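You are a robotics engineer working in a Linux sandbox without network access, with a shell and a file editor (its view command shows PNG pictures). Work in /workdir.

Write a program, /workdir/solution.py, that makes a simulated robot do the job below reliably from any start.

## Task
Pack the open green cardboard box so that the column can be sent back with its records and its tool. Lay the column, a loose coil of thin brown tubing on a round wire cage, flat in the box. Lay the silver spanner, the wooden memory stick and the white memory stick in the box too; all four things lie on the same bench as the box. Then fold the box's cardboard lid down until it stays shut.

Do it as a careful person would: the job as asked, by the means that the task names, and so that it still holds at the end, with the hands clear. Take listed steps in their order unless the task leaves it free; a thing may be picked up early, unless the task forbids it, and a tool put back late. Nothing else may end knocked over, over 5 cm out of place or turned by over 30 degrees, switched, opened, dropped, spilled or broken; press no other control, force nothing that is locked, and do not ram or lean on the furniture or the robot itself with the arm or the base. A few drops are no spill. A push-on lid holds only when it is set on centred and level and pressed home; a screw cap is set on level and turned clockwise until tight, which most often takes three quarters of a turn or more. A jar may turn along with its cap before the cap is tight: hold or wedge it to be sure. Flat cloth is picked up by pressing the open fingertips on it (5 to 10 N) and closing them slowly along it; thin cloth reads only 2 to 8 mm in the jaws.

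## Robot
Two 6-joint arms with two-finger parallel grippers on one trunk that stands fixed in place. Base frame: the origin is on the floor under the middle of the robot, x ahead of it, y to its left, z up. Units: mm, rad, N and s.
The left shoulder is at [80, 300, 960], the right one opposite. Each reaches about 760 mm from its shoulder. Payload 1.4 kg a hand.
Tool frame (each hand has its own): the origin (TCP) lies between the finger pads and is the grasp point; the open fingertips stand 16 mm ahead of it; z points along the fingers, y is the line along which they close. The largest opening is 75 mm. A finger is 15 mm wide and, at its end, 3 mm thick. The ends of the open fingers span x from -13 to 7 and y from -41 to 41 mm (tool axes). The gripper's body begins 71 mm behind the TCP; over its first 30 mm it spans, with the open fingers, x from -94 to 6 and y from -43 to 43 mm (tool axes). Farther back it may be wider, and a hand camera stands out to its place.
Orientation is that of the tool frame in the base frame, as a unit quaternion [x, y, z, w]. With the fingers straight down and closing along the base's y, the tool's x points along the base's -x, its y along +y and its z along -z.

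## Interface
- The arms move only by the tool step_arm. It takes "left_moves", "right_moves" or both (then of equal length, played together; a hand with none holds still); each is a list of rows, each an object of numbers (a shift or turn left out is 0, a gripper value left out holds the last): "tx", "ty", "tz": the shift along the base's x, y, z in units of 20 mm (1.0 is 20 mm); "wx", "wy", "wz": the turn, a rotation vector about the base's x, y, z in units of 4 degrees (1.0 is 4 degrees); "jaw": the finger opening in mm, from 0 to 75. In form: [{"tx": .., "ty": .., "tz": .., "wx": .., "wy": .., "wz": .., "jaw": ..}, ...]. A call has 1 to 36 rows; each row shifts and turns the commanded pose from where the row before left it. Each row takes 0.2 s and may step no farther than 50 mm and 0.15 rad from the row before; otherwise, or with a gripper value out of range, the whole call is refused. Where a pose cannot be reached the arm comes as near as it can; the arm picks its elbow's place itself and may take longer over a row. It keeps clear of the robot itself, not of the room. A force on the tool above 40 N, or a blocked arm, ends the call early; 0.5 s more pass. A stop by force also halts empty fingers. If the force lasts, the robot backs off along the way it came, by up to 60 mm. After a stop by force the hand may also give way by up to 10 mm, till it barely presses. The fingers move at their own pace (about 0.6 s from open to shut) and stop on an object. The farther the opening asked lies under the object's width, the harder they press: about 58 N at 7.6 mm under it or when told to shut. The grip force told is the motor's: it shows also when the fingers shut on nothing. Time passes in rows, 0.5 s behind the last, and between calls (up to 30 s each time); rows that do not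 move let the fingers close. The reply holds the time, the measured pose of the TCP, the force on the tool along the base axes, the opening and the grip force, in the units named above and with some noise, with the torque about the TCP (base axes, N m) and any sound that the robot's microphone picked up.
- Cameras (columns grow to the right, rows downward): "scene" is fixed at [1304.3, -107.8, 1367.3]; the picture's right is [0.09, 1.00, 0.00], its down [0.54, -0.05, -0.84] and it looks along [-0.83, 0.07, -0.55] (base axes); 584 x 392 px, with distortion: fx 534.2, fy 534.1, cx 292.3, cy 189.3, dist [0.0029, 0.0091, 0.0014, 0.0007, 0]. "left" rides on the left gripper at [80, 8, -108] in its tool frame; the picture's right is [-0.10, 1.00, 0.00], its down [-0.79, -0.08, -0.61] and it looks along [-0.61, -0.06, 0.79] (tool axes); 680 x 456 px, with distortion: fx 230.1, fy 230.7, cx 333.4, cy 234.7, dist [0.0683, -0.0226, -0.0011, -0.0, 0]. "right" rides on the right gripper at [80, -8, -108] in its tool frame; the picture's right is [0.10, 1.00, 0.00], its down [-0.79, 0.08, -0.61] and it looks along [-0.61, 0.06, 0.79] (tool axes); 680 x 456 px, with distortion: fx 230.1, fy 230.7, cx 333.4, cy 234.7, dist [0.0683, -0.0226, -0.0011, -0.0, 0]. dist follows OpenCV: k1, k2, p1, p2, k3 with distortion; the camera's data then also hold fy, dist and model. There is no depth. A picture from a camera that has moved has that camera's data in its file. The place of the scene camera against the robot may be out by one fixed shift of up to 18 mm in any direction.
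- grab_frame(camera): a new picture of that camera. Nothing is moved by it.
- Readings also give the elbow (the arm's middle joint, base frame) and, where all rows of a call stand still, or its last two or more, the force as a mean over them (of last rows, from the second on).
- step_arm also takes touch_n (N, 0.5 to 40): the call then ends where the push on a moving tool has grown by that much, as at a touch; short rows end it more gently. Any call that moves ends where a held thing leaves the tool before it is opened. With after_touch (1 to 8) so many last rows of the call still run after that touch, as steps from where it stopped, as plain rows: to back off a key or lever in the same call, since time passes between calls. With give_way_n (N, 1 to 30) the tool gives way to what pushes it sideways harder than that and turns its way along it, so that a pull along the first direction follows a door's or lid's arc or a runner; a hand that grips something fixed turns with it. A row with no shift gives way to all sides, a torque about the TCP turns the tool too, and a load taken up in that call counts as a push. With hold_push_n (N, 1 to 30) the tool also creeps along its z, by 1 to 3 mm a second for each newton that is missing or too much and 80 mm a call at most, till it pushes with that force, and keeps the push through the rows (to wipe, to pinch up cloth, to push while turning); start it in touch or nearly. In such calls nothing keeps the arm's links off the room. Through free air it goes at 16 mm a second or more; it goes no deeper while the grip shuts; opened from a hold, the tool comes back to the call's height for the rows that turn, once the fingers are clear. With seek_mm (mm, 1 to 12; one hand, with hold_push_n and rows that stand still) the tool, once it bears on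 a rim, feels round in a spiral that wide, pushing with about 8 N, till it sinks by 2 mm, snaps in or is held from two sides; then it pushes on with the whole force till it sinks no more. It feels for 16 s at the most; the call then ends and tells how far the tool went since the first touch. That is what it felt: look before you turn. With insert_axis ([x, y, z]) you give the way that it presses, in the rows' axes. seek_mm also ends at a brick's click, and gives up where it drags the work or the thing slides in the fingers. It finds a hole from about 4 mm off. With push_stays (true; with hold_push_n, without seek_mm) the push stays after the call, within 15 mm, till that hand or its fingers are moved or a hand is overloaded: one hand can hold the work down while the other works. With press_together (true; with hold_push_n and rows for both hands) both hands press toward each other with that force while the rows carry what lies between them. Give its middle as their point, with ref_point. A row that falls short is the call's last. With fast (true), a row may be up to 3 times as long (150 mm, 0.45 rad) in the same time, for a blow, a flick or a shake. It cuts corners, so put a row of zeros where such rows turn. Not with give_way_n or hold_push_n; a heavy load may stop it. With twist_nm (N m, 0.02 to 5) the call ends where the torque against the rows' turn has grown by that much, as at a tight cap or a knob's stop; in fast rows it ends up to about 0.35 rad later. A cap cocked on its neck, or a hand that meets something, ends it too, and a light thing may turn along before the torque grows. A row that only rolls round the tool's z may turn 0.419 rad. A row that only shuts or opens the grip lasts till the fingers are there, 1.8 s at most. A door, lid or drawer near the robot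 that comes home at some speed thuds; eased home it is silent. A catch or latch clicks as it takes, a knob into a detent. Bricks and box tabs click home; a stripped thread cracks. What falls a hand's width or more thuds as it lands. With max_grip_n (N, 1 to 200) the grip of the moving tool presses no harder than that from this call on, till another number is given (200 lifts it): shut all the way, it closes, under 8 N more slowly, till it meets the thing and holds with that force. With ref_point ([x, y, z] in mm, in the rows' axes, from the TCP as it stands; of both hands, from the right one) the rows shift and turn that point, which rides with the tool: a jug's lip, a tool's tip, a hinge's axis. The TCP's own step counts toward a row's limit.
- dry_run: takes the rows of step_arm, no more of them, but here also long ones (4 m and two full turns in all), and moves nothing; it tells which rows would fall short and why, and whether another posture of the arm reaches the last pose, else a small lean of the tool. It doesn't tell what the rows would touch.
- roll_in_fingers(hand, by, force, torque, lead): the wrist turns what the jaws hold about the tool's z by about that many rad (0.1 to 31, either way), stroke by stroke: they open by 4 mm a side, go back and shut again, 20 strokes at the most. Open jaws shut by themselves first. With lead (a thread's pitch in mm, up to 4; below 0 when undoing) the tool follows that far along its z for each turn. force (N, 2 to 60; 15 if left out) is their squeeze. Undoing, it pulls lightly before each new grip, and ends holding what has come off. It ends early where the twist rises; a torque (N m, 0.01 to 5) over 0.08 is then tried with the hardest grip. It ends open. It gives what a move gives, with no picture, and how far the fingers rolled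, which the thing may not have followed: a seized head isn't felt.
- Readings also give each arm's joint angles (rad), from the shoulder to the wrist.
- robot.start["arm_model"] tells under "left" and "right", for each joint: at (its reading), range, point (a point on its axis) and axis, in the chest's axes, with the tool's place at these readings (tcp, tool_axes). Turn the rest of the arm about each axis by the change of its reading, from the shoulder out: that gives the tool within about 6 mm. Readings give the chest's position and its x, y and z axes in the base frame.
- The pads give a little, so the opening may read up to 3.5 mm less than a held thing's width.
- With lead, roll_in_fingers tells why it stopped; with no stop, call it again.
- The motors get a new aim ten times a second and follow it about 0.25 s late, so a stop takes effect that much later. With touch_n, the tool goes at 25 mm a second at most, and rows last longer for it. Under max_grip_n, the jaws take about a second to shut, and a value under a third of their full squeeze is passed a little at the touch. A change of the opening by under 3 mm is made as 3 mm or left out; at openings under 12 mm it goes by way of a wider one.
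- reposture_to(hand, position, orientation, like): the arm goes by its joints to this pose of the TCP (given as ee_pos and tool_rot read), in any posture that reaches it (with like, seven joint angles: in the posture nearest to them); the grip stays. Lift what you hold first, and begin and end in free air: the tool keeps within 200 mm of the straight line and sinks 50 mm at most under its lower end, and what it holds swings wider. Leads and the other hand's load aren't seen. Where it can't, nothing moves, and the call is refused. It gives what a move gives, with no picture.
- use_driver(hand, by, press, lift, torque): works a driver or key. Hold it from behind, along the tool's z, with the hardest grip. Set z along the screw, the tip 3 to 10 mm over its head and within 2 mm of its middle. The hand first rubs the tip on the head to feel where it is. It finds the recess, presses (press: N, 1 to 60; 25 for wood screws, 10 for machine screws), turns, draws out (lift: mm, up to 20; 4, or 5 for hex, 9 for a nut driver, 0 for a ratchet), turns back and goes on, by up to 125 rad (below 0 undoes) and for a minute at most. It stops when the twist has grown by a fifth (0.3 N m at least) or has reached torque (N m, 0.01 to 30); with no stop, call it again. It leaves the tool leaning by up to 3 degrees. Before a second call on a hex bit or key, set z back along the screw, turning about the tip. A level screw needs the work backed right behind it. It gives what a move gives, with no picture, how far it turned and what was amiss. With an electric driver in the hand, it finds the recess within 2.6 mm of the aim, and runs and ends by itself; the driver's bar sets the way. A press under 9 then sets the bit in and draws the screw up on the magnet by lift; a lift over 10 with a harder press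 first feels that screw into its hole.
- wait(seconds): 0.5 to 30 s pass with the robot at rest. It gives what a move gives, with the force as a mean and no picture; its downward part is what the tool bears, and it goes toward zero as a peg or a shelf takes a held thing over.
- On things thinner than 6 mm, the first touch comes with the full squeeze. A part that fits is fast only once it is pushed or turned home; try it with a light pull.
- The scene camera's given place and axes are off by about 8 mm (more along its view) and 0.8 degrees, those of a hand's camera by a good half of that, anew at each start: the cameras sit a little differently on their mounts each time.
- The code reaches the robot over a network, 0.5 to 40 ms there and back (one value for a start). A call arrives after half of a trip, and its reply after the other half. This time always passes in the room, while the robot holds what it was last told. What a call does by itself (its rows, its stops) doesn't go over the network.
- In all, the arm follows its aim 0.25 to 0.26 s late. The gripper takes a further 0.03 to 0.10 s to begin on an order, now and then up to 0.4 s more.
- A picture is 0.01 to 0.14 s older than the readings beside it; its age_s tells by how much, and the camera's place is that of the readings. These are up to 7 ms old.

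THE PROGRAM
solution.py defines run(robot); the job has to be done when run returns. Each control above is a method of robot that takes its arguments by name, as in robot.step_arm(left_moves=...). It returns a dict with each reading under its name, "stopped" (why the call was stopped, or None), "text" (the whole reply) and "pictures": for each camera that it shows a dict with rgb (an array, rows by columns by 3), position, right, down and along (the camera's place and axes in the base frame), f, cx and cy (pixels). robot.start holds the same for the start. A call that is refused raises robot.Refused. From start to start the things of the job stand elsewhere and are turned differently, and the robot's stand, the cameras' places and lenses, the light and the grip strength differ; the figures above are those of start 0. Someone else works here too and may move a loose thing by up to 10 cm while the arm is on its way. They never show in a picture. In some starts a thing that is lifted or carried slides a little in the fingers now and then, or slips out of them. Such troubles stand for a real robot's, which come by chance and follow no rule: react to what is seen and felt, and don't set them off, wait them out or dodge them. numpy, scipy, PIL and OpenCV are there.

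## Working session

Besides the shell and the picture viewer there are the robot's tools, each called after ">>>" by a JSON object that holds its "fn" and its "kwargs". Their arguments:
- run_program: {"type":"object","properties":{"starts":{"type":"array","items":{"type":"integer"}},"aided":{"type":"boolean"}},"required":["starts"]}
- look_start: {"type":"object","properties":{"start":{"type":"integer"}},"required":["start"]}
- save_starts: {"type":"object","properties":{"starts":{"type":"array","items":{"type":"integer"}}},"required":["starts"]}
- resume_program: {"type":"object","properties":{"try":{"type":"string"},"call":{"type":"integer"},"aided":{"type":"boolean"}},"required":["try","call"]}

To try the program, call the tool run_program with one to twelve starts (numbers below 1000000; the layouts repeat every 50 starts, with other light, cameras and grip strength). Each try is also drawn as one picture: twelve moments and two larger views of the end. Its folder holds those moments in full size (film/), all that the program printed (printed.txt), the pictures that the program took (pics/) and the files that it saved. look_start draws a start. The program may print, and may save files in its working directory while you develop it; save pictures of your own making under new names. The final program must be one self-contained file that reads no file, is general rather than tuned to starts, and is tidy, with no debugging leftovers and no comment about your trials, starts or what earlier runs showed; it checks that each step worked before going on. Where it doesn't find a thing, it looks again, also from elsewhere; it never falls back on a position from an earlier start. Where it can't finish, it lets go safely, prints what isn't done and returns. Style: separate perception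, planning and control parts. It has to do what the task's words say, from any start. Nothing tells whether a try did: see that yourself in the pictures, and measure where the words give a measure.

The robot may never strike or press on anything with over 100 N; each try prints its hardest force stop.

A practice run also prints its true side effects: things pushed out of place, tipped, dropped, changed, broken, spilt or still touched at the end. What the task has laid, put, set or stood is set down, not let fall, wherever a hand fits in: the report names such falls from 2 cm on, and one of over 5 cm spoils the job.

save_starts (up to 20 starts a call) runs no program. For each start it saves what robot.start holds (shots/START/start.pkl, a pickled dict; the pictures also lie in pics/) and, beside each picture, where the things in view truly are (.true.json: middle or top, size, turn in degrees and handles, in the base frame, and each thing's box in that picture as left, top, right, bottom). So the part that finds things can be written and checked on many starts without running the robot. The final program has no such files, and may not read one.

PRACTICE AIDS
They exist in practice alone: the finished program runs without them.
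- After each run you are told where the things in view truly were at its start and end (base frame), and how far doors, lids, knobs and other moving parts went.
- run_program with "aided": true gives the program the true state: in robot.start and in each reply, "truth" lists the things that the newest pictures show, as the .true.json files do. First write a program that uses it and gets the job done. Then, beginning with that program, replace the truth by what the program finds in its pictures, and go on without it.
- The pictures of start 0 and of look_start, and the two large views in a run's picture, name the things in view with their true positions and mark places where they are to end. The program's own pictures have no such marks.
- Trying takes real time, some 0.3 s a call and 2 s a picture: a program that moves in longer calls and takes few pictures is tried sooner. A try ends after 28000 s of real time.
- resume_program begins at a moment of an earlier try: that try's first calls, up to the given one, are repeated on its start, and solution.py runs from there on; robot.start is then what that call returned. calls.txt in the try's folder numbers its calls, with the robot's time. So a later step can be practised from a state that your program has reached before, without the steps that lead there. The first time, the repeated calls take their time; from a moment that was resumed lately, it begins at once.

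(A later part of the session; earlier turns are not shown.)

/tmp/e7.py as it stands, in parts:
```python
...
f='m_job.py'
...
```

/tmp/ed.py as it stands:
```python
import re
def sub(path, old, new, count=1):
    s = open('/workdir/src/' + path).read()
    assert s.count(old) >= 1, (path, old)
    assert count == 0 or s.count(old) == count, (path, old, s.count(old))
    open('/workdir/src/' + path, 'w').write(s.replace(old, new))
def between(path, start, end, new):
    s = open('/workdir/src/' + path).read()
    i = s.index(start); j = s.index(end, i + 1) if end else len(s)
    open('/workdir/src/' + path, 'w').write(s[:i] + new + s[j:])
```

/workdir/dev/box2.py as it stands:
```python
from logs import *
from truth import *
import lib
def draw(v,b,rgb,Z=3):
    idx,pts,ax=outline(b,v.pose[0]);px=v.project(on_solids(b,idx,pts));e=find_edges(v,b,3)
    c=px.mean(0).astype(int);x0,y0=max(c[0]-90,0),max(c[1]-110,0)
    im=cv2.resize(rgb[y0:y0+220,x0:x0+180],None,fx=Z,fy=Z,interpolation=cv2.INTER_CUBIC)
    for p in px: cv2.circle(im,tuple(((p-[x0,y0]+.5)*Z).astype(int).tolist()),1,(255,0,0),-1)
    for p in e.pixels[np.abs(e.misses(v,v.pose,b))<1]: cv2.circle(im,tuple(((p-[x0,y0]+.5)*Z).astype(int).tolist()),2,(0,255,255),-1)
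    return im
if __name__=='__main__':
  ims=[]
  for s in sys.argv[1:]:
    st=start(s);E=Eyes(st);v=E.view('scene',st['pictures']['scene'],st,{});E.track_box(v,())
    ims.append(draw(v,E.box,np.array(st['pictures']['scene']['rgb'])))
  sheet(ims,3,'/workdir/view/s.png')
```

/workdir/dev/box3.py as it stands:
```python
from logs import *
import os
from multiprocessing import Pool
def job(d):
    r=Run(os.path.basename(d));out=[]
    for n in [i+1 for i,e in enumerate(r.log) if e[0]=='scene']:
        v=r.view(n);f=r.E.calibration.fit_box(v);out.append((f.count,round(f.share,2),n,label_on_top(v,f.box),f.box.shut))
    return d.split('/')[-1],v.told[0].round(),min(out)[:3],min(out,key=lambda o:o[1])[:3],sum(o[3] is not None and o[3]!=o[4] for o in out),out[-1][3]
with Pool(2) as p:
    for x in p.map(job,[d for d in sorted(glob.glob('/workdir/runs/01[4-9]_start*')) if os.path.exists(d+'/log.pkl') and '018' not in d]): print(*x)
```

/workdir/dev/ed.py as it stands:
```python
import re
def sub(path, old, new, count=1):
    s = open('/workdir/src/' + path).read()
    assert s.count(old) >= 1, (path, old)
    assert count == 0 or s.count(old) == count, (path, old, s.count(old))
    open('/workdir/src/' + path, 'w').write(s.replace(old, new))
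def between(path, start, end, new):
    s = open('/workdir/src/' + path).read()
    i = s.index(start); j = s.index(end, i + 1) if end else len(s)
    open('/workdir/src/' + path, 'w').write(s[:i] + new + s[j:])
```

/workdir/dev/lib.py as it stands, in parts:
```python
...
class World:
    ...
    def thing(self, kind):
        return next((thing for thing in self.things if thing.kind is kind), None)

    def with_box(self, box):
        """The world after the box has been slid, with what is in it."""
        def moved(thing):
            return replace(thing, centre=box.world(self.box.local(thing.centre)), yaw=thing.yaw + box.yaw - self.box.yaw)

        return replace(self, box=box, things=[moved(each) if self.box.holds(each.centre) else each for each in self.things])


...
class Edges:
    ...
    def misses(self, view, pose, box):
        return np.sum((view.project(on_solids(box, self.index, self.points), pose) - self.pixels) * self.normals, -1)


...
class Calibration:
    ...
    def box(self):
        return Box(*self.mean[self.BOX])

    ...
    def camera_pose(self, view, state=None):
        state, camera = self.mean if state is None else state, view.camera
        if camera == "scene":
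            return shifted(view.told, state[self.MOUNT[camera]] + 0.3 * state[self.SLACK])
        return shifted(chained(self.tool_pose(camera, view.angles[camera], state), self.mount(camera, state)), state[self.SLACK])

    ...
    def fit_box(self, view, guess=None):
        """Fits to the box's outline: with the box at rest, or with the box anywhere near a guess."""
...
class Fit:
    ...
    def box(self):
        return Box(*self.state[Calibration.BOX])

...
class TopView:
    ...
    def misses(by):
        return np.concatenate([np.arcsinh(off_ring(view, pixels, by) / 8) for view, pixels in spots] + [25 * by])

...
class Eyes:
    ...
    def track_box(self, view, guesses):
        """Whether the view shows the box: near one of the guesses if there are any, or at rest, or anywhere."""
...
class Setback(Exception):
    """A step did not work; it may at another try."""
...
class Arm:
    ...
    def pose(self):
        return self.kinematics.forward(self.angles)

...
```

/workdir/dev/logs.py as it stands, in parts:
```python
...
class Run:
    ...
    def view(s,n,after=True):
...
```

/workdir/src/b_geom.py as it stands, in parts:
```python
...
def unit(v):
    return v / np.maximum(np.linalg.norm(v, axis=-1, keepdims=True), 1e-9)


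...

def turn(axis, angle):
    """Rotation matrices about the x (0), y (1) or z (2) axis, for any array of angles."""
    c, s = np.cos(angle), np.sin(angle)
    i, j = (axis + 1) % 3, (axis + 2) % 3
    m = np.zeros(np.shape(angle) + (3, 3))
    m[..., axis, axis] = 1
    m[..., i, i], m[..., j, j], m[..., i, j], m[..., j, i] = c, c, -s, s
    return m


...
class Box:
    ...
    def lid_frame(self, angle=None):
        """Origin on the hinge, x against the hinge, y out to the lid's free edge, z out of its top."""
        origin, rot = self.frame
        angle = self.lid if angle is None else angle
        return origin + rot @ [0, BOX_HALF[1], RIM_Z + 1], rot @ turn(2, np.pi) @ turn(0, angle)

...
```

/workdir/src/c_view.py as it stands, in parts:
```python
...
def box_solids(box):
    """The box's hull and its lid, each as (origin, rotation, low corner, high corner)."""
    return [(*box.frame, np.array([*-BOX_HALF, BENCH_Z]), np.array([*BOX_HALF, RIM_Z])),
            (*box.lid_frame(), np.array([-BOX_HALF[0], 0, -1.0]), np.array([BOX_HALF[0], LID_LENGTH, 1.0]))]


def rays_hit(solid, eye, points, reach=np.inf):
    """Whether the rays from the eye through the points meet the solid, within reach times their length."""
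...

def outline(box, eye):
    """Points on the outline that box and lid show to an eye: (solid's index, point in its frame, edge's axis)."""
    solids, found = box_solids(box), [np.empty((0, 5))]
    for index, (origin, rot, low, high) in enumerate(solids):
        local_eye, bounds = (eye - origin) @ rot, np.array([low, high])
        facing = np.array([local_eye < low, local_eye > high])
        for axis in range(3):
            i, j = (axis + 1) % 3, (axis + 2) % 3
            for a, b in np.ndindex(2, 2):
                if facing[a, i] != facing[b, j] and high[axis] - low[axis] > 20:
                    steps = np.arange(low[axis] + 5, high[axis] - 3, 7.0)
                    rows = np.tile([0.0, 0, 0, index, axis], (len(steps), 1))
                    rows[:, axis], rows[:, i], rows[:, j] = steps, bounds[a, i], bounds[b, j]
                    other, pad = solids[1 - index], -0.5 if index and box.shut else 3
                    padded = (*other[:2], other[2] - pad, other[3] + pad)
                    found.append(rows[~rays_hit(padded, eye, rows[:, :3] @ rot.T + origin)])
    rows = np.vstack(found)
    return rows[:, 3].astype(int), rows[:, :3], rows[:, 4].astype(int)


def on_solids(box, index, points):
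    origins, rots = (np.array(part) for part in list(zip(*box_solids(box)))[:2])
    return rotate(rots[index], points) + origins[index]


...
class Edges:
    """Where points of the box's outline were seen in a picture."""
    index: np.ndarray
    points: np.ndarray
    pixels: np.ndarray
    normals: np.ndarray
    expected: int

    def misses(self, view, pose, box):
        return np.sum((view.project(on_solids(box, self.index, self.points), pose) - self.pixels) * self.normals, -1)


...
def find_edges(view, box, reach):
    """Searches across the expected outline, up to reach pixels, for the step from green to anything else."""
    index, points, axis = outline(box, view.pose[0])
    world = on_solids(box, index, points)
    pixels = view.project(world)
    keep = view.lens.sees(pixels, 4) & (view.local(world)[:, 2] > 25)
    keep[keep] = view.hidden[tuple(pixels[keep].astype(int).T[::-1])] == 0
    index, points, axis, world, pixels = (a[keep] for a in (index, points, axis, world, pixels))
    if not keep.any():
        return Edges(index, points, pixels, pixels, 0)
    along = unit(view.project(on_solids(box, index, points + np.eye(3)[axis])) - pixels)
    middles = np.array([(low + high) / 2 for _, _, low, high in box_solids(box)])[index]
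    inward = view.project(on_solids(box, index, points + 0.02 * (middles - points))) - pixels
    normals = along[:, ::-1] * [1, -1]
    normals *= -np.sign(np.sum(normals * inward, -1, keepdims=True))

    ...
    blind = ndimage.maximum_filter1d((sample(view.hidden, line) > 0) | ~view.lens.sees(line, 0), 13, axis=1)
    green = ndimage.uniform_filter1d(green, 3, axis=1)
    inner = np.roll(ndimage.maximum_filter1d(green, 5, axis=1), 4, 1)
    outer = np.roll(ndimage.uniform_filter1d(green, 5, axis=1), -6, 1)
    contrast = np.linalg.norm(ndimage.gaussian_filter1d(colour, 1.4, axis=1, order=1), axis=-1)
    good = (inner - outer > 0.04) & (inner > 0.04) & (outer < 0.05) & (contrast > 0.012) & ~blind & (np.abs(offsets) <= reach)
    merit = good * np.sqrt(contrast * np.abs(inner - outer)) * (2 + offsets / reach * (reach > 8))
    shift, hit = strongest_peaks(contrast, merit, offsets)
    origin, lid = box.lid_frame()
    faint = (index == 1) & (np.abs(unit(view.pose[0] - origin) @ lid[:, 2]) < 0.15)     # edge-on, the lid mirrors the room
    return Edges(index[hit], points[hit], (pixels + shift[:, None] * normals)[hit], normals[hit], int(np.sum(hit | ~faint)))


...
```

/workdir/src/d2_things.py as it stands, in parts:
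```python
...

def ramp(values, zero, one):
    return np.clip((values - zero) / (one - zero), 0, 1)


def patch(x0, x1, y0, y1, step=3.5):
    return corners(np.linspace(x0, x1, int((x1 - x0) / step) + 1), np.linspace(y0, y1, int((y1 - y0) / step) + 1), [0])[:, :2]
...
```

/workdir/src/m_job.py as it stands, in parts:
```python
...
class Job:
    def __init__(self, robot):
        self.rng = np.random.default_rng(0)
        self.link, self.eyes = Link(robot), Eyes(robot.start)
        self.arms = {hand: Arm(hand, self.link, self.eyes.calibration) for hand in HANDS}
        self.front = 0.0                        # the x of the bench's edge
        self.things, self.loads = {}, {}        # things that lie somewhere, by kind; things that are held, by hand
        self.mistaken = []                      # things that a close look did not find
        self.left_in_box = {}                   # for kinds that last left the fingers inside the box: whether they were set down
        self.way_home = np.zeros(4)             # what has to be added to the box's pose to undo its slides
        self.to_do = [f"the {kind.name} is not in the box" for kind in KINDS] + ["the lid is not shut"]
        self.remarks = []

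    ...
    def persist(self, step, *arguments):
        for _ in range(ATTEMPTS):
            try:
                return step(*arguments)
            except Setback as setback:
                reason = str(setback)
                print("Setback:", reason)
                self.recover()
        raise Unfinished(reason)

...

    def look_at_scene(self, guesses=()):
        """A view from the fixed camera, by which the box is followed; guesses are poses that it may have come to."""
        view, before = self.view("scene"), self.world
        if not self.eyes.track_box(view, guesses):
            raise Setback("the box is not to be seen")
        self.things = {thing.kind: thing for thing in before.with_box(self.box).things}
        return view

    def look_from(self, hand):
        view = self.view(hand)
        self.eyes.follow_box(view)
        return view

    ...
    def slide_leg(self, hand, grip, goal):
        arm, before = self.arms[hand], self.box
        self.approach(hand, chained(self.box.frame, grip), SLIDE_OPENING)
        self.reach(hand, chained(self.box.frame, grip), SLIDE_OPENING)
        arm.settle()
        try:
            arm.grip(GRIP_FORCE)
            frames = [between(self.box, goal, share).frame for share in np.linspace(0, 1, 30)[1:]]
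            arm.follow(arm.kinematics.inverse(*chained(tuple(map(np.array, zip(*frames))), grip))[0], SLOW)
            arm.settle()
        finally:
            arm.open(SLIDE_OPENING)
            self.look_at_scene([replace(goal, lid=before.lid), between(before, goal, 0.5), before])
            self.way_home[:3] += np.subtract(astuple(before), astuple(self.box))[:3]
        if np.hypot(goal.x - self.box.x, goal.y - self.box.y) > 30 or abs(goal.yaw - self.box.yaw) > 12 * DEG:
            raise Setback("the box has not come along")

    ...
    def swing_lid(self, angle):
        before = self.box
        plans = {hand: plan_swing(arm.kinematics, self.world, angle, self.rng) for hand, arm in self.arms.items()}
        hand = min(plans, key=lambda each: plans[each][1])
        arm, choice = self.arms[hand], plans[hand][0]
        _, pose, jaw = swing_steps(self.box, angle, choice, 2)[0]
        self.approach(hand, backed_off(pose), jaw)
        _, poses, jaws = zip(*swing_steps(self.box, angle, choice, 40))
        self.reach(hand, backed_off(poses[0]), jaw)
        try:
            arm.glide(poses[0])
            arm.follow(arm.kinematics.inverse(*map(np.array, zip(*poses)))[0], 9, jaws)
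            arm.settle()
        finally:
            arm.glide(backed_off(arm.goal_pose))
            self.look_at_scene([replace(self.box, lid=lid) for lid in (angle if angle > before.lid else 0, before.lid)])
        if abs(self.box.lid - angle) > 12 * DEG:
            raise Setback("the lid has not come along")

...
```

View /workdir/view/s.png

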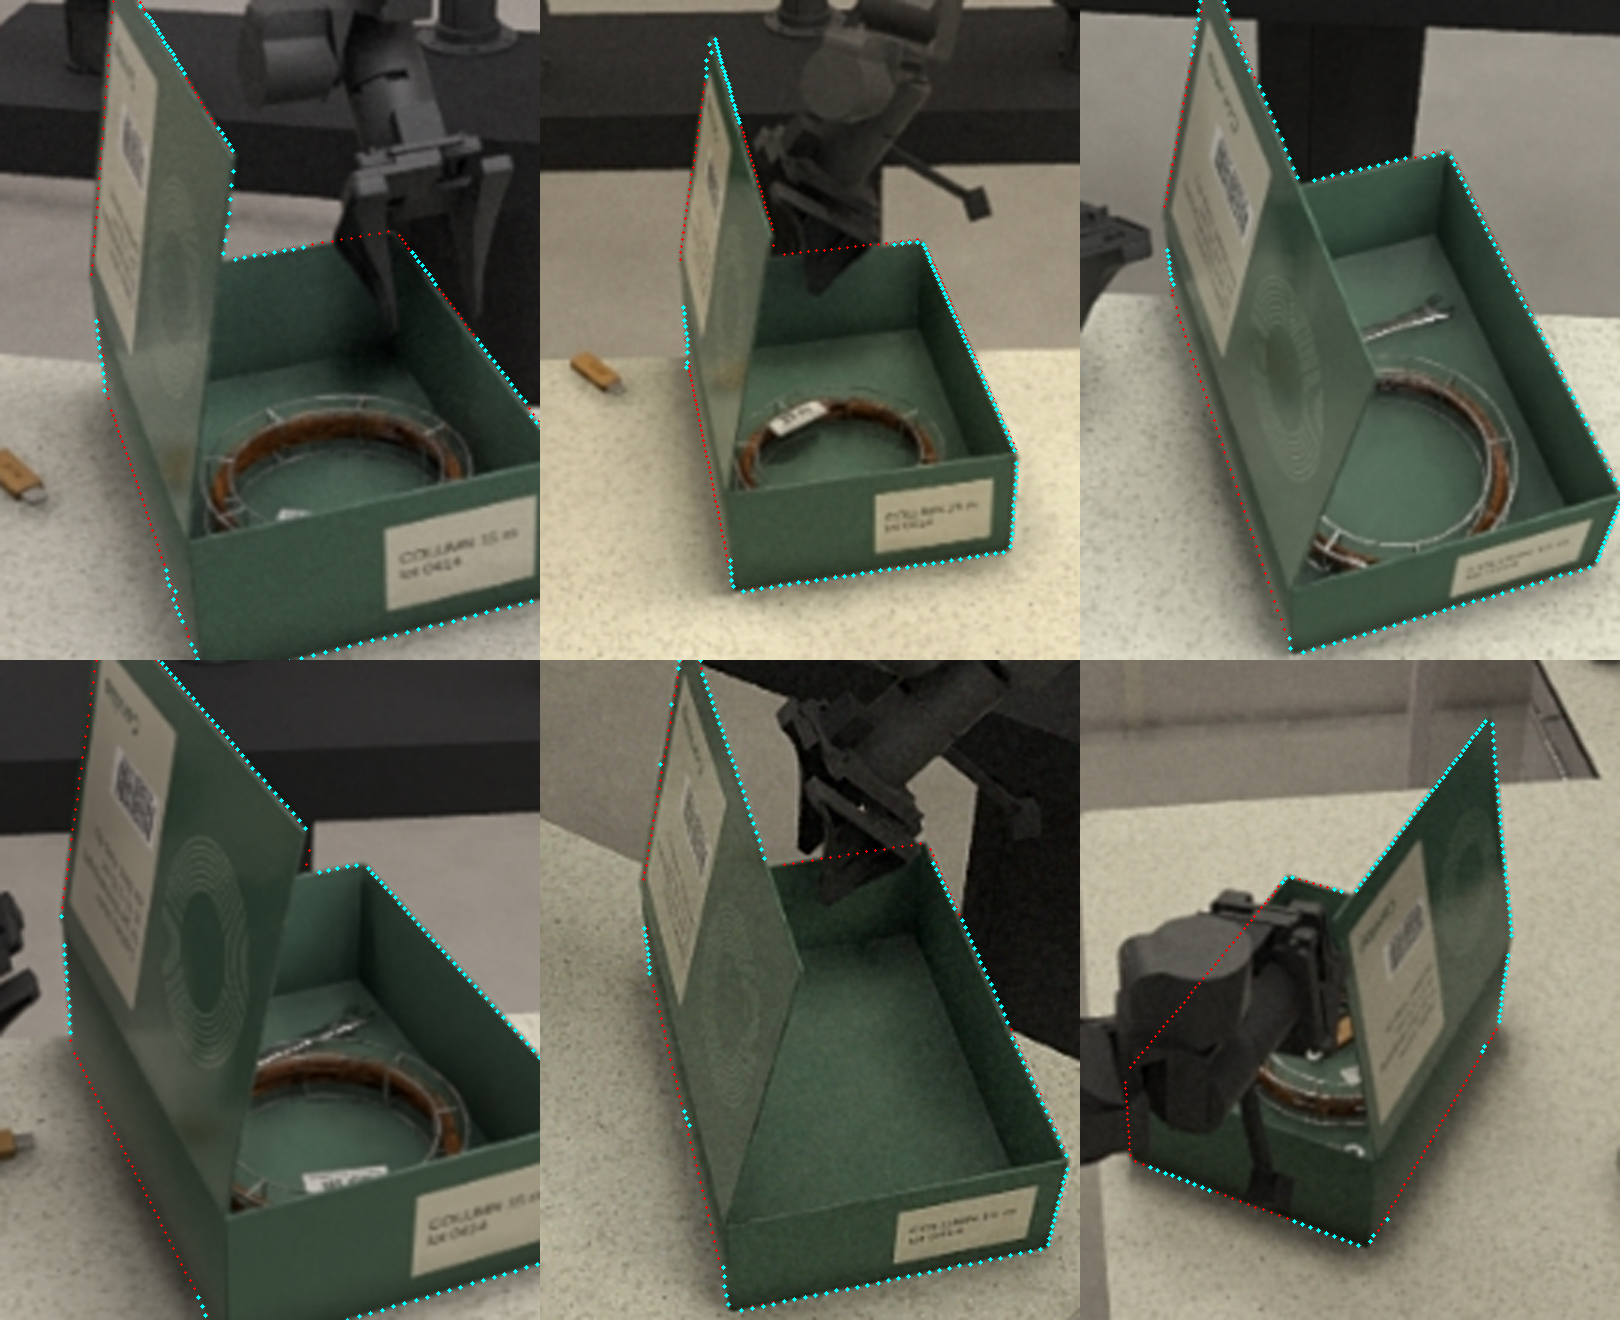

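```bash
cd /workdir; cat > /tmp/e4.py <<'E'
import sys; sys.path.insert(0,'/workdir/dev')
from ed import *
between('c_view.py', "def outline(box, eye):", "def on_solids", '''def outline(box, eye):
    """Points on the outline that box and lid show to an eye.

    For each: its solid's index, its place in that solid's frame, its edge's axis, and how squarely its face is seen."""
    solids, found = box_solids(box), [np.empty((0, 6))]
    for index, (origin, rot, low, high) in enumerate(solids):
        local_eye, bounds = (eye - origin) @ rot, np.array([low, high])
        facing = np.array([local_eye < low, local_eye > high])
        for axis in range(3):
            i, j = (axis + 1) % 3, (axis + 2) % 3
            for a, b in np.ndindex(2, 2):
                if facing[a, i] != facing[b, j] and high[axis] - low[axis] > 20:
                    steps = np.arange(low[axis] + 5, high[axis] - 3, 7.0)
                    rows = np.tile([0.0, 0, 0, index, axis, 0], (len(steps), 1))
                    rows[:, axis], rows[:, i], rows[:, j] = steps, bounds[a, i], bounds[b, j]
                    rows[:, 5] = np.abs(unit(local_eye - rows[:, :3])[:, 2 if index else i if facing[a, i] else j])
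                    other, pad = solids[1 - index], -0.5 if index and box.shut else 3
                    padded = (*other[:2], other[2] - pad, other[3] + pad)
                    found.append(rows[~rays_hit(padded, eye, rows[:, :3] @ rot.T + origin)])
    rows = np.vstack(found)
    return rows[:, 3].astype(int), rows[:, :3], rows[:, 4].astype(int), rows[:, 5]


''')
sub('c_view.py', "    index, points, axis = outline(box, view.pose[0])", "    index, points, axis, slant = outline(box, view.pose[0])")
sub('c_view.py', "    index, points, axis, world, pixels = (a[keep] for a in (index, points, axis, world, pixels))", "    index, points, axis, slant, pixels = (a[keep] for a in (index, points, axis, slant, pixels))")
sub('c_view.py', '''    origin, lid = box.lid_frame()
    faint = (index == 1) & (np.abs(unit(view.pose[0] - origin) @ lid[:, 2]) < 0.15)     # edge-on, the lid mirrors the room
    return Edges(index[hit], points[hit], (pixels + shift[:, None] * normals)[hit], normals[hit], int(np.sum(hit | ~faint)))
''', '''    due = np.maximum(hit, ramp(slant, 0.1, 0.35))       # seen at a grazing angle, the card mirrors the room and is not green
    STAT.append((view.camera, index, slant, hit))
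    return Edges(index[hit], points[hit], (pixels + shift[:, None] * normals)[hit], normals[hit], due.sum())
''')
sub('c_view.py', "    expected: int\n", "    expected: float\n")
sub('d2_things.py', '''def ramp(values, zero, one):
    return np.clip((values - zero) / (one - zero), 0, 1)


''', '')
sub('b_geom.py', '''def turn(axis, angle):''', '''def ramp(values, zero, one):
    return np.clip((values - zero) / (one - zero), 0, 1)


def turn(axis, angle):''')
E
python /tmp/e4.py; dev/build.sh dev/dbg.py; cd dev; sed -i 's/idx,pts,ax=outline/idx,pts,ax,_=outline/' box2.py; cat > box5.py <<'E'
from logs import *
import os,lib
lib.STAT=[]
for d in sorted(glob.glob('/workdir/runs/01[4-9]_start*')):
    if not os.path.exists(d+'/log.pkl') or '018' in d or d.endswith(('t50','t11')): continue
    r=Run(os.path.basename(d))
    for n in range(12,len(r.log),3):
        v=r.view(n);find_edges(v,r.E.box,3)
for cam in ('scene','hand'):
  for k in (0,1):
    S=[s for s in lib.STAT if (s[0]=='scene')==(cam=='scene')]
    i,s,h=(np.concatenate([x[j] for x in S]) for j in (1,2,3))
    B=np.r_[np.arange(0,.6,.05),1]
    print(cam,k,[f'{a:.2f}:{h[(i==k)&(s>=a)&(s<b)].mean():.2f}' for a,b in zip(B,B[1:])])
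E
OMP_NUM_THREADS=1 python box5.py
```

```text
scene 0 ['0.00:0.99', '0.05:0.97', '0.10:0.95', '0.15:0.94', '0.20:0.91', '0.25:1.00', '0.30:1.00', '0.35:1.00', '0.40:1.00', '0.45:0.99', '0.50:0.99', '0.55:0.99']
scene 1 ['0.00:0.91', '0.05:0.81', '0.10:0.90', '0.15:0.64', '0.20:0.85', '0.25:0.96', '0.30:0.92', '0.35:0.99', '0.40:0.98', '0.45:0.97', '0.50:0.99', '0.55:0.97']
hand 0 ['0.00:0.92', '0.05:0.85', '0.10:0.89', '0.15:0.68', '0.20:0.81', '0.25:0.84', '0.30:0.92', '0.35:0.94', '0.40:0.96', '0.45:0.97', '0.50:0.98', '0.55:0.96']
hand 1 ['0.00:0.75', '0.05:0.23', '0.10:0.64', '0.15:0.72', '0.20:0.83', '0.25:0.75', '0.30:0.89', '0.35:0.95', '0.40:0.94', '0.45:0.97', '0.50:0.93', '0.55:0.94']
```

```bash
cd /workdir/dev; cat > box5.py <<'E'
from logs import *
import os,lib
lib.STAT=[];S0=[]
for d in sorted(glob.glob('/workdir/runs/01[4-9]_start*')):
    if not os.path.exists(d+'/log.pkl') or '018' in d or d.endswith(('t50','t11')): continue
    r=Run(os.path.basename(d))
    for n in range(12,len(r.log),3):
        v=r.view(n);k=len(lib.STAT);f=r.E.calibration.fit_box(v);v.pose=r.E.calibration.camera_pose(v,f.state);k=len(lib.STAT);e=find_edges(v,f.box,3)
        if len(lib.STAT)>k:
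            c,i,s,h=lib.STAT[-1];m=np.full(len(h),9.);m[h]=e.misses(v,v.pose,f.box);z=np.zeros(len(h));z[h]=e.points[:,2];S0.append((c,np.where((i==0)&(z==750),2,i),s,m))
for cam in ('scene','hand'):
  for k in (0,1,2):
    S=[s for s in S0 if (s[0]=='scene')==(cam=='scene')]
    i,s,m=(np.concatenate([x[j] for x in S]) for j in (1,2,3))
    B=np.r_[np.arange(0,.6,.05),1]
    print(cam,k,' '.join(f'{a:.2f}:{(abs(m)<1)[(i==k)&(s>=a)&(s<b)].mean():.2f}({np.median(m[(i==k)&(s>=a)&(s<b)&(m<9)]):.1f})' for a,b in zip(B,B[1:])))
E
OMP_NUM_THREADS=1 python box5.py 2>/dev/null
```

```text
scene 0 0.00:0.90(-0.0) 0.05:0.74(-0.1) 0.10:0.78(0.0) 0.15:0.83(0.1) 0.20:0.70(0.0) 0.25:1.00(0.0) 0.30:0.99(0.1) 0.35:1.00(0.1) 0.40:0.99(0.1) 0.45:0.98(0.0) 0.50:0.97(0.0) 0.55:0.96(0.1)
scene 1 0.00:0.90(-0.1) 0.05:0.76(-0.1) 0.10:0.83(-0.1) 0.15:0.58(-0.0) 0.20:0.81(-0.1) 0.25:0.96(-0.1) 0.30:0.89(-0.1) 0.35:0.97(-0.1) 0.40:0.96(-0.1) 0.45:0.95(-0.0) 0.50:0.97(0.0) 0.55:0.95(-0.0)
scene 2 0.00:0.97(-0.0) 0.05:0.68(0.2) 0.10:0.49(1.1) 0.15:0.77(0.2) 0.20:0.90(-0.0) 0.25:1.00(-0.0) 0.30:1.00(-0.0) 0.35:1.00(-0.0) 0.40:1.00(-0.0) 0.45:1.00(0.0) 0.50:1.00(-0.0) 0.55:1.00(0.0)
hand 0 0.00:0.80(-0.1) 0.05:0.66(-0.1) 0.10:0.78(0.0) 0.15:0.59(0.0) 0.20:0.75(0.0) 0.25:0.79(0.0) 0.30:0.89(0.0) 0.35:0.94(-0.0) 0.40:0.94(0.0) 0.45:0.94(-0.0) 0.50:0.97(-0.0) 0.55:0.96(-0.0)
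hand 1 0.00:0.73(0.0) 0.05:0.22(0.0) 0.10:0.48(0.0) 0.15:0.83(-0.1) 0.20:0.88(-0.0) 0.25:0.74(0.0) 0.30:0.84(0.0) 0.35:0.88(0.0) 0.40:0.83(-0.2) 0.45:0.87(-0.0) 0.50:0.93(-0.0) 0.55:0.92(-0.0)
hand 2 0.00:0.72(0.1) 0.05:0.92(0.0) 0.10:0.84(0.1) 0.15:0.92(-0.1) 0.20:1.00(-0.0) 0.25:1.00(-0.0) 0.30:0.99(-0.0) 0.35:0.97(-0.0) 0.40:1.00(-0.0) 0.45:1.00(0.0) 0.50:0.99(0.0) 0.55:0.98(-0.0)
```

```bash
cd /workdir; cat > /tmp/e5.py <<'E'
import sys; sys.path.insert(0,'/workdir/dev')
from ed import *
sub('c_view.py', '''    due = np.maximum(hit, ramp(slant, 0.1, 0.35))       # seen at a grazing angle, the card mirrors the room and is not green
    STAT.append((view.camera, index, slant, hit))
''', '''    due = (slant > 0.25) | (hit & (np.abs(shift) < 1))      # seen at a grazing angle, the card may mirror the room
''')
sub('c_view.py', "    expected: float\n", "    expected: int\n")
sub('c_view.py', "due.sum())", "int(due.sum()))")

# guesses stay until a view has settled them
sub('m_job.py', '''        self.way_home = np.zeros(4)  ''', '''        self.handled = []                       # poses that the box may have come to since a hand last handled it
        self.way_home = np.zeros(4)  ''')
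between('m_job.py', "    def look_at_scene(self", "    def look_from(self", '''    def look_at_scene(self):
        """A view from the fixed camera, by which the box is followed."""
        view, before = self.view("scene"), self.world
        if not self.eyes.track_box(view, self.handled):
            raise Setback("the box is not to be seen")
        if self.handled:
            self.way_home[:3] += np.subtract(astuple(before.box), astuple(self.box))[:3]
        self.things, self.handled = {thing.kind: thing for thing in before.with_box(self.box).things}, []
        return view

''')
sub('m_job.py', '''            self.look_at_scene([replace(goal, lid=before.lid), between(before, goal, 0.5), before])
            self.way_home[:3] += np.subtract(astuple(before), astuple(self.box))[:3]
''', '''            self.handled = [between(before, replace(goal, lid=before.lid), share) for share in (1, 0.5, 0)]
            self.look_at_scene()
''')
sub('m_job.py', '''            self.look_at_scene([replace(self.box, lid=lid) for lid in (angle if angle > before.lid else 0, before.lid)])
''', '''            self.handled = [replace(before, lid=angle if angle > before.lid else 0), before]
            self.look_at_scene()
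''')
E
python /tmp/e5.py; dev/build.sh dev/dbg.py; cd dev; OMP_NUM_THREADS=1 python box3.py | awk '{print $1,$(NF-7),$(NF-4),$(NF-3),$(NF-1)}' | tr '\n' '|';  OMP_NUM_THREADS=1 python box1.py $(seq 0 39) $(seq 100 139) | grep -c True;  OMP_NUM_THREADS=1 python box1.py $(seq 0 39) $(seq 100 139) | grep  False
```

```text
014_start1 (154, (185, 0.92, 0|014_start10 (131, (131, 0.87, 0|014_start11 (72, (72, 0.64, 9|014_start12 (164, (164, 0.96, 0|014_start16 (124, (160, 0.93, 0|014_start2 (138, (180, 0.92, 0|014_start30 (133, (155, 0.93, 0|014_start33 (84, (95, 0.94, 0|014_start5 (121, (140, 0.9, 0|014_start7 (128, (187, 0.94, 0|014_start8 (163, (174, 0.87, 0|014_start9 (131, (149, 0.94, 0|017_start14 (145, (168, 0.86, 0|017_start15 (164, (184, 0.97, 0|019_start50 (115, (115, 0.78, 4|019_start64 (153, (153, 0.85, 0|019_start67 (147, (185, 0.97, 0|019_start68 (101, (150, 0.83, 0|019_start69 (164, (167, 0.88, 0|019_start70 (159, (202, 0.95, 0|019_start71 (112, (139, 0.86, 0|019_start73 (117, (190, 0.9, 0|019_start81 (144, (162, 0.91, 0|019_start82 (161, (173, 0.86, 0|019_start86 (160, (193, 0.93, 0|019_start87 (117, (141, 0.96, 0|36
```

```bash
cd /workdir; cat > /tmp/e6.py <<'E'
import sys; sys.path.insert(0,'/workdir/dev')
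from ed import *
sub('m_job.py', '''            except Setback as setback:
''', '''            except (Setback, ValueError) as setback:        # the latter from a fit or a plan that had nothing to go on
''')
E
python /tmp/e6.py; dev/build.sh dev/dbg.py; cat src/e_clear.py src/f_path.py src/g_grasp.py
```

```text
# ======================================================================================
# Planning: clearance
# ======================================================================================

BEAM_FRONT, BEAM_TOP = 150.0, 905.0      # the beam that carries the arms
THING_SCALE = 1.5                       # grazing a thing matters less than shoving the box
# Balls (x, y, z, radius) that fill the hand, in the tool frame; a finger's y counts from its pad.
FINGER_BALLS = np.array(
    [(x, 1.5, 13.5, 2.5) for x in (4, -3)] + [(x, 3, 2, 3.5) for x in (3, -5, -12)]
    + [(x, 5, -12, 6) for x in (1, -10, -20)] + [(x, 8, -28, 9) for x in (-2, -18, -34)]
    + [(-4, 13, -44, 12), (-28, 11, -44, 11), (-52, 9, -46, 10)]
    + [(-7, 18, -58, 14), (-34, 14, -58, 12), (-60, 11, -58, 11), (-85, 9, -58, 9)], float)
BODY_BALLS = np.array(
    [(x, y, -76, 13) for x in (-84, -58, -30, -4) for y in (-33, 33)]
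    + [(x, y, -74, 13) for x in (-84, -4) for y in (-11, 11)] + [(-44, 0, -74, 16)]
    + [(-80, y, -102, 17) for y in (-15, 15)] + [(-44, 0, z, 31) for z in (-105, -130, -155, -180)]
    + [(x, 0, -114, 8) for x in (-4, 12, 28, 44, 60)] + [(72, 0, -114, 11), (86, 0, -114, 20)], float)
# Balls on the arm's links: (joint that they start from, link whose axes they use, x, y, z, radius).
LINK_BALLS = ([(0, 0, 0, 0, z, 42) for z in (90, 150, 210)]
              + [(1, 1, x, y, 0, r) for x, r in ((0, 44), (-62, 38)) for y in (-25, 25)]
              + [(1, 1, -58 + 0.24 * z, 0, z, 40) for z in (35, 75, 115, 150, 185, 220)]
              + [(2, 2, 0, y, 0, 36) for y in (-15, 15)]
              + [(3, 2, x, 0, z, r) for x in (-48, -80) for z, r in ((0, 36), (-32, 28))])


def hand_balls(jaw):
    """The hand's balls, the fingers' first, for an opening or an array of them."""
    sides = np.repeat([0.5, -0.5, 0], [len(FINGER_BALLS), len(FINGER_BALLS), len(BODY_BALLS)])
    shut = np.vstack([FINGER_BALLS, FINGER_BALLS * [1, -1, 1, 1], BODY_BALLS])
    return shut + np.multiply.outer(jaw, np.outer(sides, [0, 1, 0, 0]))


def thing_balls(kind):
    """Balls that fill a thing, in its own frame."""
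    length, width, height = kind.size
    if kind is COLUMN:
        radius = (CAGE_OUTER - CAGE_INNER) / 2
        return np.array([((CAGE_OUTER - radius) * np.cos(a), (CAGE_OUTER - radius) * np.sin(a), z, radius)
                         for a in np.arange(28) * 2 * np.pi / 28 for z in (radius - height / 2, height / 2 - radius)])
    radius = height / 2
    return np.array([(x, y, 0, radius) for y in (radius - width / 2, width / 2 - radius)
                     for x in np.linspace(radius - length / 2, length / 2 - radius, int(length / 20) + 2)])


def arm_balls(kinematics, q, tool_balls):
    """Centres (..., n, 3) and radii (n) of the balls of a whole arm; the tool's come first."""
    places, rotations = kinematics.chain(q)
    tool = tool_balls[..., :3] @ transposed(rotations[-1]) + places[-1][..., None, :]
    links = np.stack([places[j] + rotations[k] @ np.array(ball[:3], float) for j, k, *ball in LINK_BALLS], -2)
    tool_radii = tool_balls[..., 3].reshape(-1, tool.shape[-2]).max(0, initial=0)
    return np.concatenate([tool, links], -2), np.r_[tool_radii, [ball[-1] for ball in LINK_BALLS]]


def world_gaps(world, centres, radii, lid=True):
    """From balls to everything but the bench and the box's floor. Things count as farther off than they are."""
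    beam = outside(centres[..., 0] - BEAM_FRONT, centres[..., 2] - BEAM_TOP)
    nearest = np.minimum(wall_distance(world.box, centres), beam)
    nearest = (np.minimum(nearest, lid_distance(world.box, centres)) if lid else nearest) - radii
    for thing in world.things:
        nearest = np.minimum(nearest, THING_SCALE * (thing_distance(thing, centres) - radii))
    return nearest


class Body:
    """An arm in its world, with a given opening, the balls of its load and those of the other arm."""

    def __init__(self, kinematics, world, jaw, load, other_arm):
        self.kinematics, self.world, self.other_arm = kinematics, world, other_arm
        self.balls = hand_balls(jaw) if load is None else np.vstack([hand_balls(jaw), load])

    def other_arm_distance(self, points):
        centres, radii = self.other_arm
        squares = (points ** 2).sum(-1)[..., None] - 2 * points @ centres.T + (centres ** 2).sum(-1)
        return (np.sqrt(np.maximum(squares, 0)) - radii).min(-1)

    def gaps(self, q):
        centres, radii = arm_balls(self.kinematics, q, self.balls)
        gaps = np.minimum(world_gaps(self.world, centres, radii), centres[..., 2] - FLOOR_Z - radii)
        gaps[..., ::3] = np.minimum(gaps[..., ::3], self.other_arm_distance(centres[..., ::3, :]) - radii[::3] - 30)
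        return gaps

    def clearance(self, q):
        return self.gaps(q).min(-1)


# ======================================================================================
# Planning: paths
# ======================================================================================

JOINT_REACH = np.array([550.0, 500.0, 380.0, 260.0, 200.0, 130.0])    # mm that the hand sweeps per rad


def sweep(dq):
    return np.linalg.norm(dq * JOINT_REACH, axis=-1)


def resample(path, step=None, count=None):
    along = np.r_[0, np.cumsum(sweep(np.diff(path, axis=0)) + 1e-6)]
    at = np.linspace(0, along[-1], count or int(along[-1] / step) + 2)
    return np.column_stack([np.interp(at, along, joint) for joint in path.T])


def connect(body, start, goal, margin, rng, tries=400):
    """A path that keeps the margin, by two random trees that grow toward each other."""
    kin = body.kinematics
    low = np.maximum(kin.low + 0.05, np.minimum(start, goal) - [0.5, 0.9, 0.6, 1.2, 1.0, 1.5])
    high = np.minimum(kin.high - 0.05, np.maximum(start, goal) + [0.5, 0.3, 1.0, 0.8, 1.0, 1.5])

    def grow(tree, target):
        nodes, parents = tree
        near = int(np.argmin(sweep(np.array(nodes) - target)))
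        line = resample(np.array([nodes[near], target]), 9)[1:]
        blocked = np.flatnonzero(body.clearance(line) < margin)
        free = line[:blocked[0]] if len(blocked) else line
        for q in free[::-5][::-1]:
            nodes.append(q)
            parents.append(near)
            near = len(nodes) - 1
        return len(free) > 0, len(blocked) == 0

    def branch(tree):
        nodes, parents = tree
        index, line = len(nodes) - 1, []
        while index >= 0:
            line.append(nodes[index])
            index = parents[index]
        return line

    trees = ([start], [-1]), ([goal], [-1])
    if grow(trees[0], goal)[1]:
        return np.array([start, goal])
    for attempt in range(tries):
        own, other = trees[attempt % 2], trees[1 - attempt % 2]
        target = rng.uniform(low, high)
        if attempt % 4 < 2:
            target = own[0][rng.integers(len(own[0]))] + rng.normal(size=6) * 70 / JOINT_REACH
        if grow(own, np.clip(target, kin.low + 0.05, kin.high - 0.05))[0] and grow(other, own[0][-1])[1]:
            return np.array(branch(trees[0])[::-1] + branch(trees[1]))
    return None


def relax(body, path, margin, wanted=45.0, rounds=120):
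    """Shortens a path like a rubber band while it is pushed off whatever is near."""
    kin = body.kinematics
    probes = np.vstack([np.zeros(6), np.diag(0.5 / JOINT_REACH)])

    def strain(q):
        near = np.maximum(wanted - body.gaps(q), 0) / wanted
        return 40 * (near ** 6).sum(-1) ** 0.5 + 300 * np.maximum(0.25 - kin.room(q), 0) ** 2

    for level in (70, 35, 18):
        count = int(np.clip(sweep(np.diff(path, axis=0)).sum() / level, 4, 44))
        for _ in range(rounds // 3):
            trial = resample(path, count=count)
            value = strain(trial[1:-1, None] + probes)
            push = (value[:, :1] - value[:, 1:]) / 0.5
            spacing = sweep(trial[1] - trial[0])
            pull = (trial[:-2] + trial[2:] - 2 * trial[1:-1]) * JOINT_REACH
            step = 0.35 * pull + np.clip(push * spacing ** 2 / 150, -3, 3)
            moved = trial.copy()
            moved[1:-1] = np.clip(trial[1:-1] + step / JOINT_REACH, kin.low + 0.03, kin.high - 0.03)
            if body.clearance(resample(moved, 9)).min() < margin:
                moved = trial + 0.3 * (moved - trial)
                if body.clearance(resample(moved, 9)).min() < margin:
                    break
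            path = moved
    return path


def plan_path(body, start, goal, rng):
    """Joint angles from start to goal, as clear of everything as can be had; None if there is no way."""
    ends = body.clearance(np.array([start, goal])).min()
    for margin in (20, 12, 7, 3):
        margin = min(margin, ends - 2)
        path = connect(body, start, goal, margin, rng)
        if path is not None:
            return relax(body, shorten(body, path, margin), margin - 1)
    return None


def shorten(body, path, margin):
    kept, index = [path[0]], 0
    while index < len(path) - 1:
        index = next((j for j in range(len(path) - 1, index + 1, -1)
                      if body.clearance(resample(path[[index, j]], 9)).min() >= margin), index + 1)
        kept.append(path[index])
    return np.array(kept)


# ======================================================================================
# Planning: how to take a thing and where to lay it
# ======================================================================================

HOVER = 40.0                            # the last stretch to a thing or to the floor is straight
RELEASE = 14.0                          # by so much the fingers open to let go
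PINCH = np.array([1.0, 0.0, 12.0])      # where the fingertips meet a flat thing, in the tool frame


def shortfall(value, wanted):
    """A cost that is 0 from the wanted value on, 30 at zero, and steep below."""
    return 30 * (np.maximum(wanted - value, 0) / wanted) ** 2 + 30 * np.maximum(-value, 0) / wanted


def tip_depth(rot, jaw):
    """How far the lowest corner of the fingertips is below the TCP."""
    return np.max(-rot[..., 2, :] @ corners((-5, 6), (-jaw / 2 - 2, jaw / 2 + 2), (FINGER_TIP,)).T, -1)


def way_out(rot):
    """The direction in which the hand comes to a place and leaves it."""
    return unit(UP - 0.35 * rot[..., 2])


def pose_cost(kinematics, world, poses, jaw, ground, budget):
    """The cost of being near joint limits and obstacles in poses (position, rotation) of shape (k, n, ...)."""
    q, room = kinematics.solve(*poses)
    cost = shortfall(room.min(0), 0.25)
    worth = cost < budget
    centres, radii = arm_balls(kinematics, q[:, worth], hand_balls(np.broadcast_to(jaw, cost.shape)[worth]))
    above = np.where(radii > 8, centres[..., 2] - ground, np.inf)
    gaps = np.minimum(world_gaps(world, centres, radii), above + 4 - radii)
    cost[worth] += shortfall(gaps.min((0, 2)), 20)
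    cost[~worth] += 150
    return cost


def hover(pose, share=1.0):
    return pose[0] + share * HOVER * way_out(pose[1]), pose[1]


def with_hover(p, rot):
    return np.array([p, hover((p, rot))[0]]), np.array([rot, rot])


def grasp_pose(thing, choice):
    """Choices (heading, pitch, roll, offset) as tool poses, and the thing's pose in the tool frame after the grip."""
    heading, pitch, roll, offset = np.moveaxis(choice, -1, 0)
    kind, rot = thing.kind, tool_rotation(heading, pitch, roll)
    level = transposed(tool_rotation(0.0, pitch))
    if kind is COLUMN:
        to_wall = np.where(offset < 0, -1, 1)[..., None] * np.array([0, (CAGE_INNER + CAGE_OUTER) / 2, 0]) + 2 * UP
        hold = -rotate(level, to_wall), level @ turn(2, thing.yaw - heading)
        return (thing.centre + rotate(turn(2, heading), to_wall), rot), hold
    along = (kind.grip_at + kind.grip_range * offset)[..., None] * np.array([1.0, 0, 0])
    p = thing.centre + along @ thing.frame[1].T - rot @ PINCH
    p[..., 2] = thing.ground + tip_depth(rot, kind.grip_width)
    to_pinch = (p + rot @ PINCH - thing.centre) * UP + along
    squared = level @ turn(2, np.pi * (np.cos(heading - thing.yaw) < 0))
    return (p, rot), (PINCH - rotate(squared, to_pinch), squared)


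def grasp_skew(thing, choice):
    """By how much the closing fingers have to turn the thing."""
    return wrap(2 * (choice[..., 0] - thing.yaw)) / 2 * (thing.kind is not COLUMN)


def grasp_opening(thing, choice):
    """Wider for a skew grasp, and narrower on the box's floor, where there is little room."""
    in_box = thing.ground > BENCH_Z + CARD / 2
    return np.minimum(thing.kind.opening - 10 * in_box + 36 * grasp_skew(thing, choice) ** 2, WIDE_OPEN)


def grasp_cost(kinematics, world, thing, choice):
    heading, pitch, roll, offset = choice.T
    kind, pose, opening = thing.kind, grasp_pose(thing, choice)[0], grasp_opening(thing, choice)
    if kind is COLUMN:
        from_tag = np.abs(wrap(heading + np.where(offset < 0, -1, 1) * np.pi / 2 - thing.yaw))
        cost = (roll / DEG) ** 2 / 3 + (pitch / DEG - 15) ** 2 / 400 + shortfall(from_tag - 45 * DEG, 25 * DEG)
    else:
        skew, apart = grasp_skew(thing, choice) / DEG, opening[:, None] * pose[1][..., 1]
        cost = skew ** 2 / 150 + (skew / 32) ** 4 + (pitch / DEG - 5) ** 2 / 250 + 6 * offset ** 2
        cost += 12 * (apart[:, 2] / kind.grip_height) ** 2      # the higher finger may pass over the thing
        for side in (0.5, -0.5):                                # a finger beyond the bench's edge may catch on it
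            tip = pose[0] + FINGER_TIP * pose[1][..., 2] + side * apart
            cost += ramp(tip[:, 0], world.front + 8, world.front + 2) * shortfall(np.maximum(2 * side * apart[:, 2], 0), 5)
    return cost + pose_cost(kinematics, world, with_hover(*pose), opening, thing.ground, 60 - cost)


def lay_pose(box, kind, hold, choice):
    """Choices (x, y, heading, pitch, roll) as tool poses at which the thing or a finger meets the box's floor.

    Pitch and roll are the thing's. Also returns the thing's poses, and how far its centre has yet to settle."""
    x, y, heading, pitch, roll = np.moveaxis(choice, -1, 0)
    thing_rot = turn(2, heading) @ turn(0, roll) @ turn(1, pitch)
    rot = thing_rot @ transposed(hold[1])
    slope = np.abs(thing_rot[..., 2, :]) * kind.size / 2
    centre = box.world(np.stack([x, y, 0 * x], -1))
    thing_depth = slope[..., 2] + (np.hypot if kind is COLUMN else np.add)(slope[..., 0], slope[..., 1])
    finger_depth = tip_depth(rot, kind.grip_width) + rotate(rot, hold[0])[..., 2]
    centre[..., 2] = FLOOR_Z + np.maximum(thing_depth, finger_depth)
    return (centre - rotate(rot, hold[0]), rot), (centre, thing_rot), centre[..., 2] - FLOOR_Z - kind.size[2] / 2


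def lay_cost(kinematics, world, kind, hold, choice):
    pose, (centre, thing_rot), settle = lay_pose(world.box, kind, hold, choice)
    cost = 0.3 * settle + settle ** 2 / (60 if kind is COLUMN else 25) + (choice[:, 3:] ** 2).sum(1) * 20
    balls = thing_balls(kind)[::2 if kind is COLUMN else 1]
    points = balls[:, :3] @ transposed(thing_rot) + centre[:, None]
    gaps = (BOX_HALF - CARD - np.abs(world.box.local(points)[..., :2])).min(-1) - balls[:, 3]
    for other in world.things:
        gaps = np.minimum(gaps, THING_SCALE * (thing_distance(replace(other, centre=other.centre + 50 * UP), points) - balls[:, 3]))
    cost += shortfall(gaps.min(1), 14) + np.maximum(gaps.mean(1) - 14, 0) / 20       # packed close, things leave room
    return cost + pose_cost(kinematics, world, with_hover(*pose), kind.grip_width + RELEASE, FLOOR_Z, 70 - cost)


def lay_bounds(kind, slot=None):
    span = BOX_HALF - CARD - min(kind.size[:2]) / 2
    low, high = [*-span, -np.pi, -0.45, -0.6], [*span, np.pi, 0.45, 0.6]
    if slot is not None:
        low[0], high[0] = np.array(slot) * span[0]
    return low, high


GRASP_BOUNDS = [-np.pi, -25 * DEG, -25 * DEG, -1], [np.pi, 55 * DEG, 25 * DEG, 1]


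def best_grasps(kinematics, world, thing, rng):
    """Some good grasps, and the cost of the best."""
    grasps = rng.uniform(*GRASP_BOUNDS, (4000, 4))
    grasps[:, 2] *= rng.random(len(grasps))
    costs = grasp_cost(kinematics, world, thing, grasps)
    return grasps[np.argsort(costs)[:60]], costs.min()


@dataclass
class Transfer:
    grasp: np.ndarray
    lay: np.ndarray
    grasp_cost: float
    lay_cost: float

    @property
    def cost(self):
        return self.grasp_cost + self.lay_cost


def plan_transfer(kinematics, world, kind, rng, slot=None, seed=None):
    """A grasp and a place on the box's floor that suit each other; slot bounds the place along the box, from -1 to 1."""
    thing, world = world.thing(kind), world.without(kind)

    def costs(choice):
        hold = grasp_pose(thing, choice[:, :4])[1]
        return grasp_cost(kinematics, world, thing, choice[:, :4]), lay_cost(kinematics, world, kind, hold, choice[:, 4:])

    low, high = (a + b for a, b in zip(GRASP_BOUNDS, lay_bounds(kind, slot)))
    grasps = best_grasps(kinematics, world, thing, rng)[0]
    lays = rng.uniform(low[4:], high[4:], (12000, 5))
    lays[:, 3:] *= rng.random((len(lays), 1))
    starts = np.hstack([grasps[rng.integers(len(grasps), size=len(lays))], lays])
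    if seed is not None:
        starts[0] = np.r_[seed.grasp, seed.lay]
    best = refine(lambda choice: sum(costs(choice)), starts, low, high, rng)[0]
    return Transfer(best[:4], best[4:], *(float(part[0]) for part in costs(best[None])))


@dataclass
class Load:
    """What a hand holds, its pose in the tool frame, the tool's pose when it was taken, and where it is to be laid."""
    kind: Kind
    hold: tuple
    source: tuple
    lay: np.ndarray
    slot: tuple
    tried: tuple = ()                   # lays that have not worked

    @property
    def balls(self):
        balls = thing_balls(self.kind)
        return np.column_stack([balls[:, :3] @ self.hold[1].T + self.hold[0], balls[:, 3]])


def plan_lay(kinematics, world, load, rng):
    """Where and how to lay a load: as was planned if that is still good."""
    def cost(choice):
        shunned = sum(np.exp(-np.sum(((choice - lay) / [25, 25, 0.4, 0.2, 0.2]) ** 2, 1)) for lay in load.tried)
        return lay_cost(kinematics, world, load.kind, load.hold, choice) + 10 * shunned

    low, high = lay_bounds(load.kind, load.slot)
    lays = rng.uniform(low, high, (6000, 5))
    lays[:, 3:] *= rng.random((len(lays), 1))
    best, least = refine(cost, np.vstack([load.lay, lays]), low, high, rng)
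    return best if least < cost(load.lay[None])[0] - 1.5 else load.lay
```

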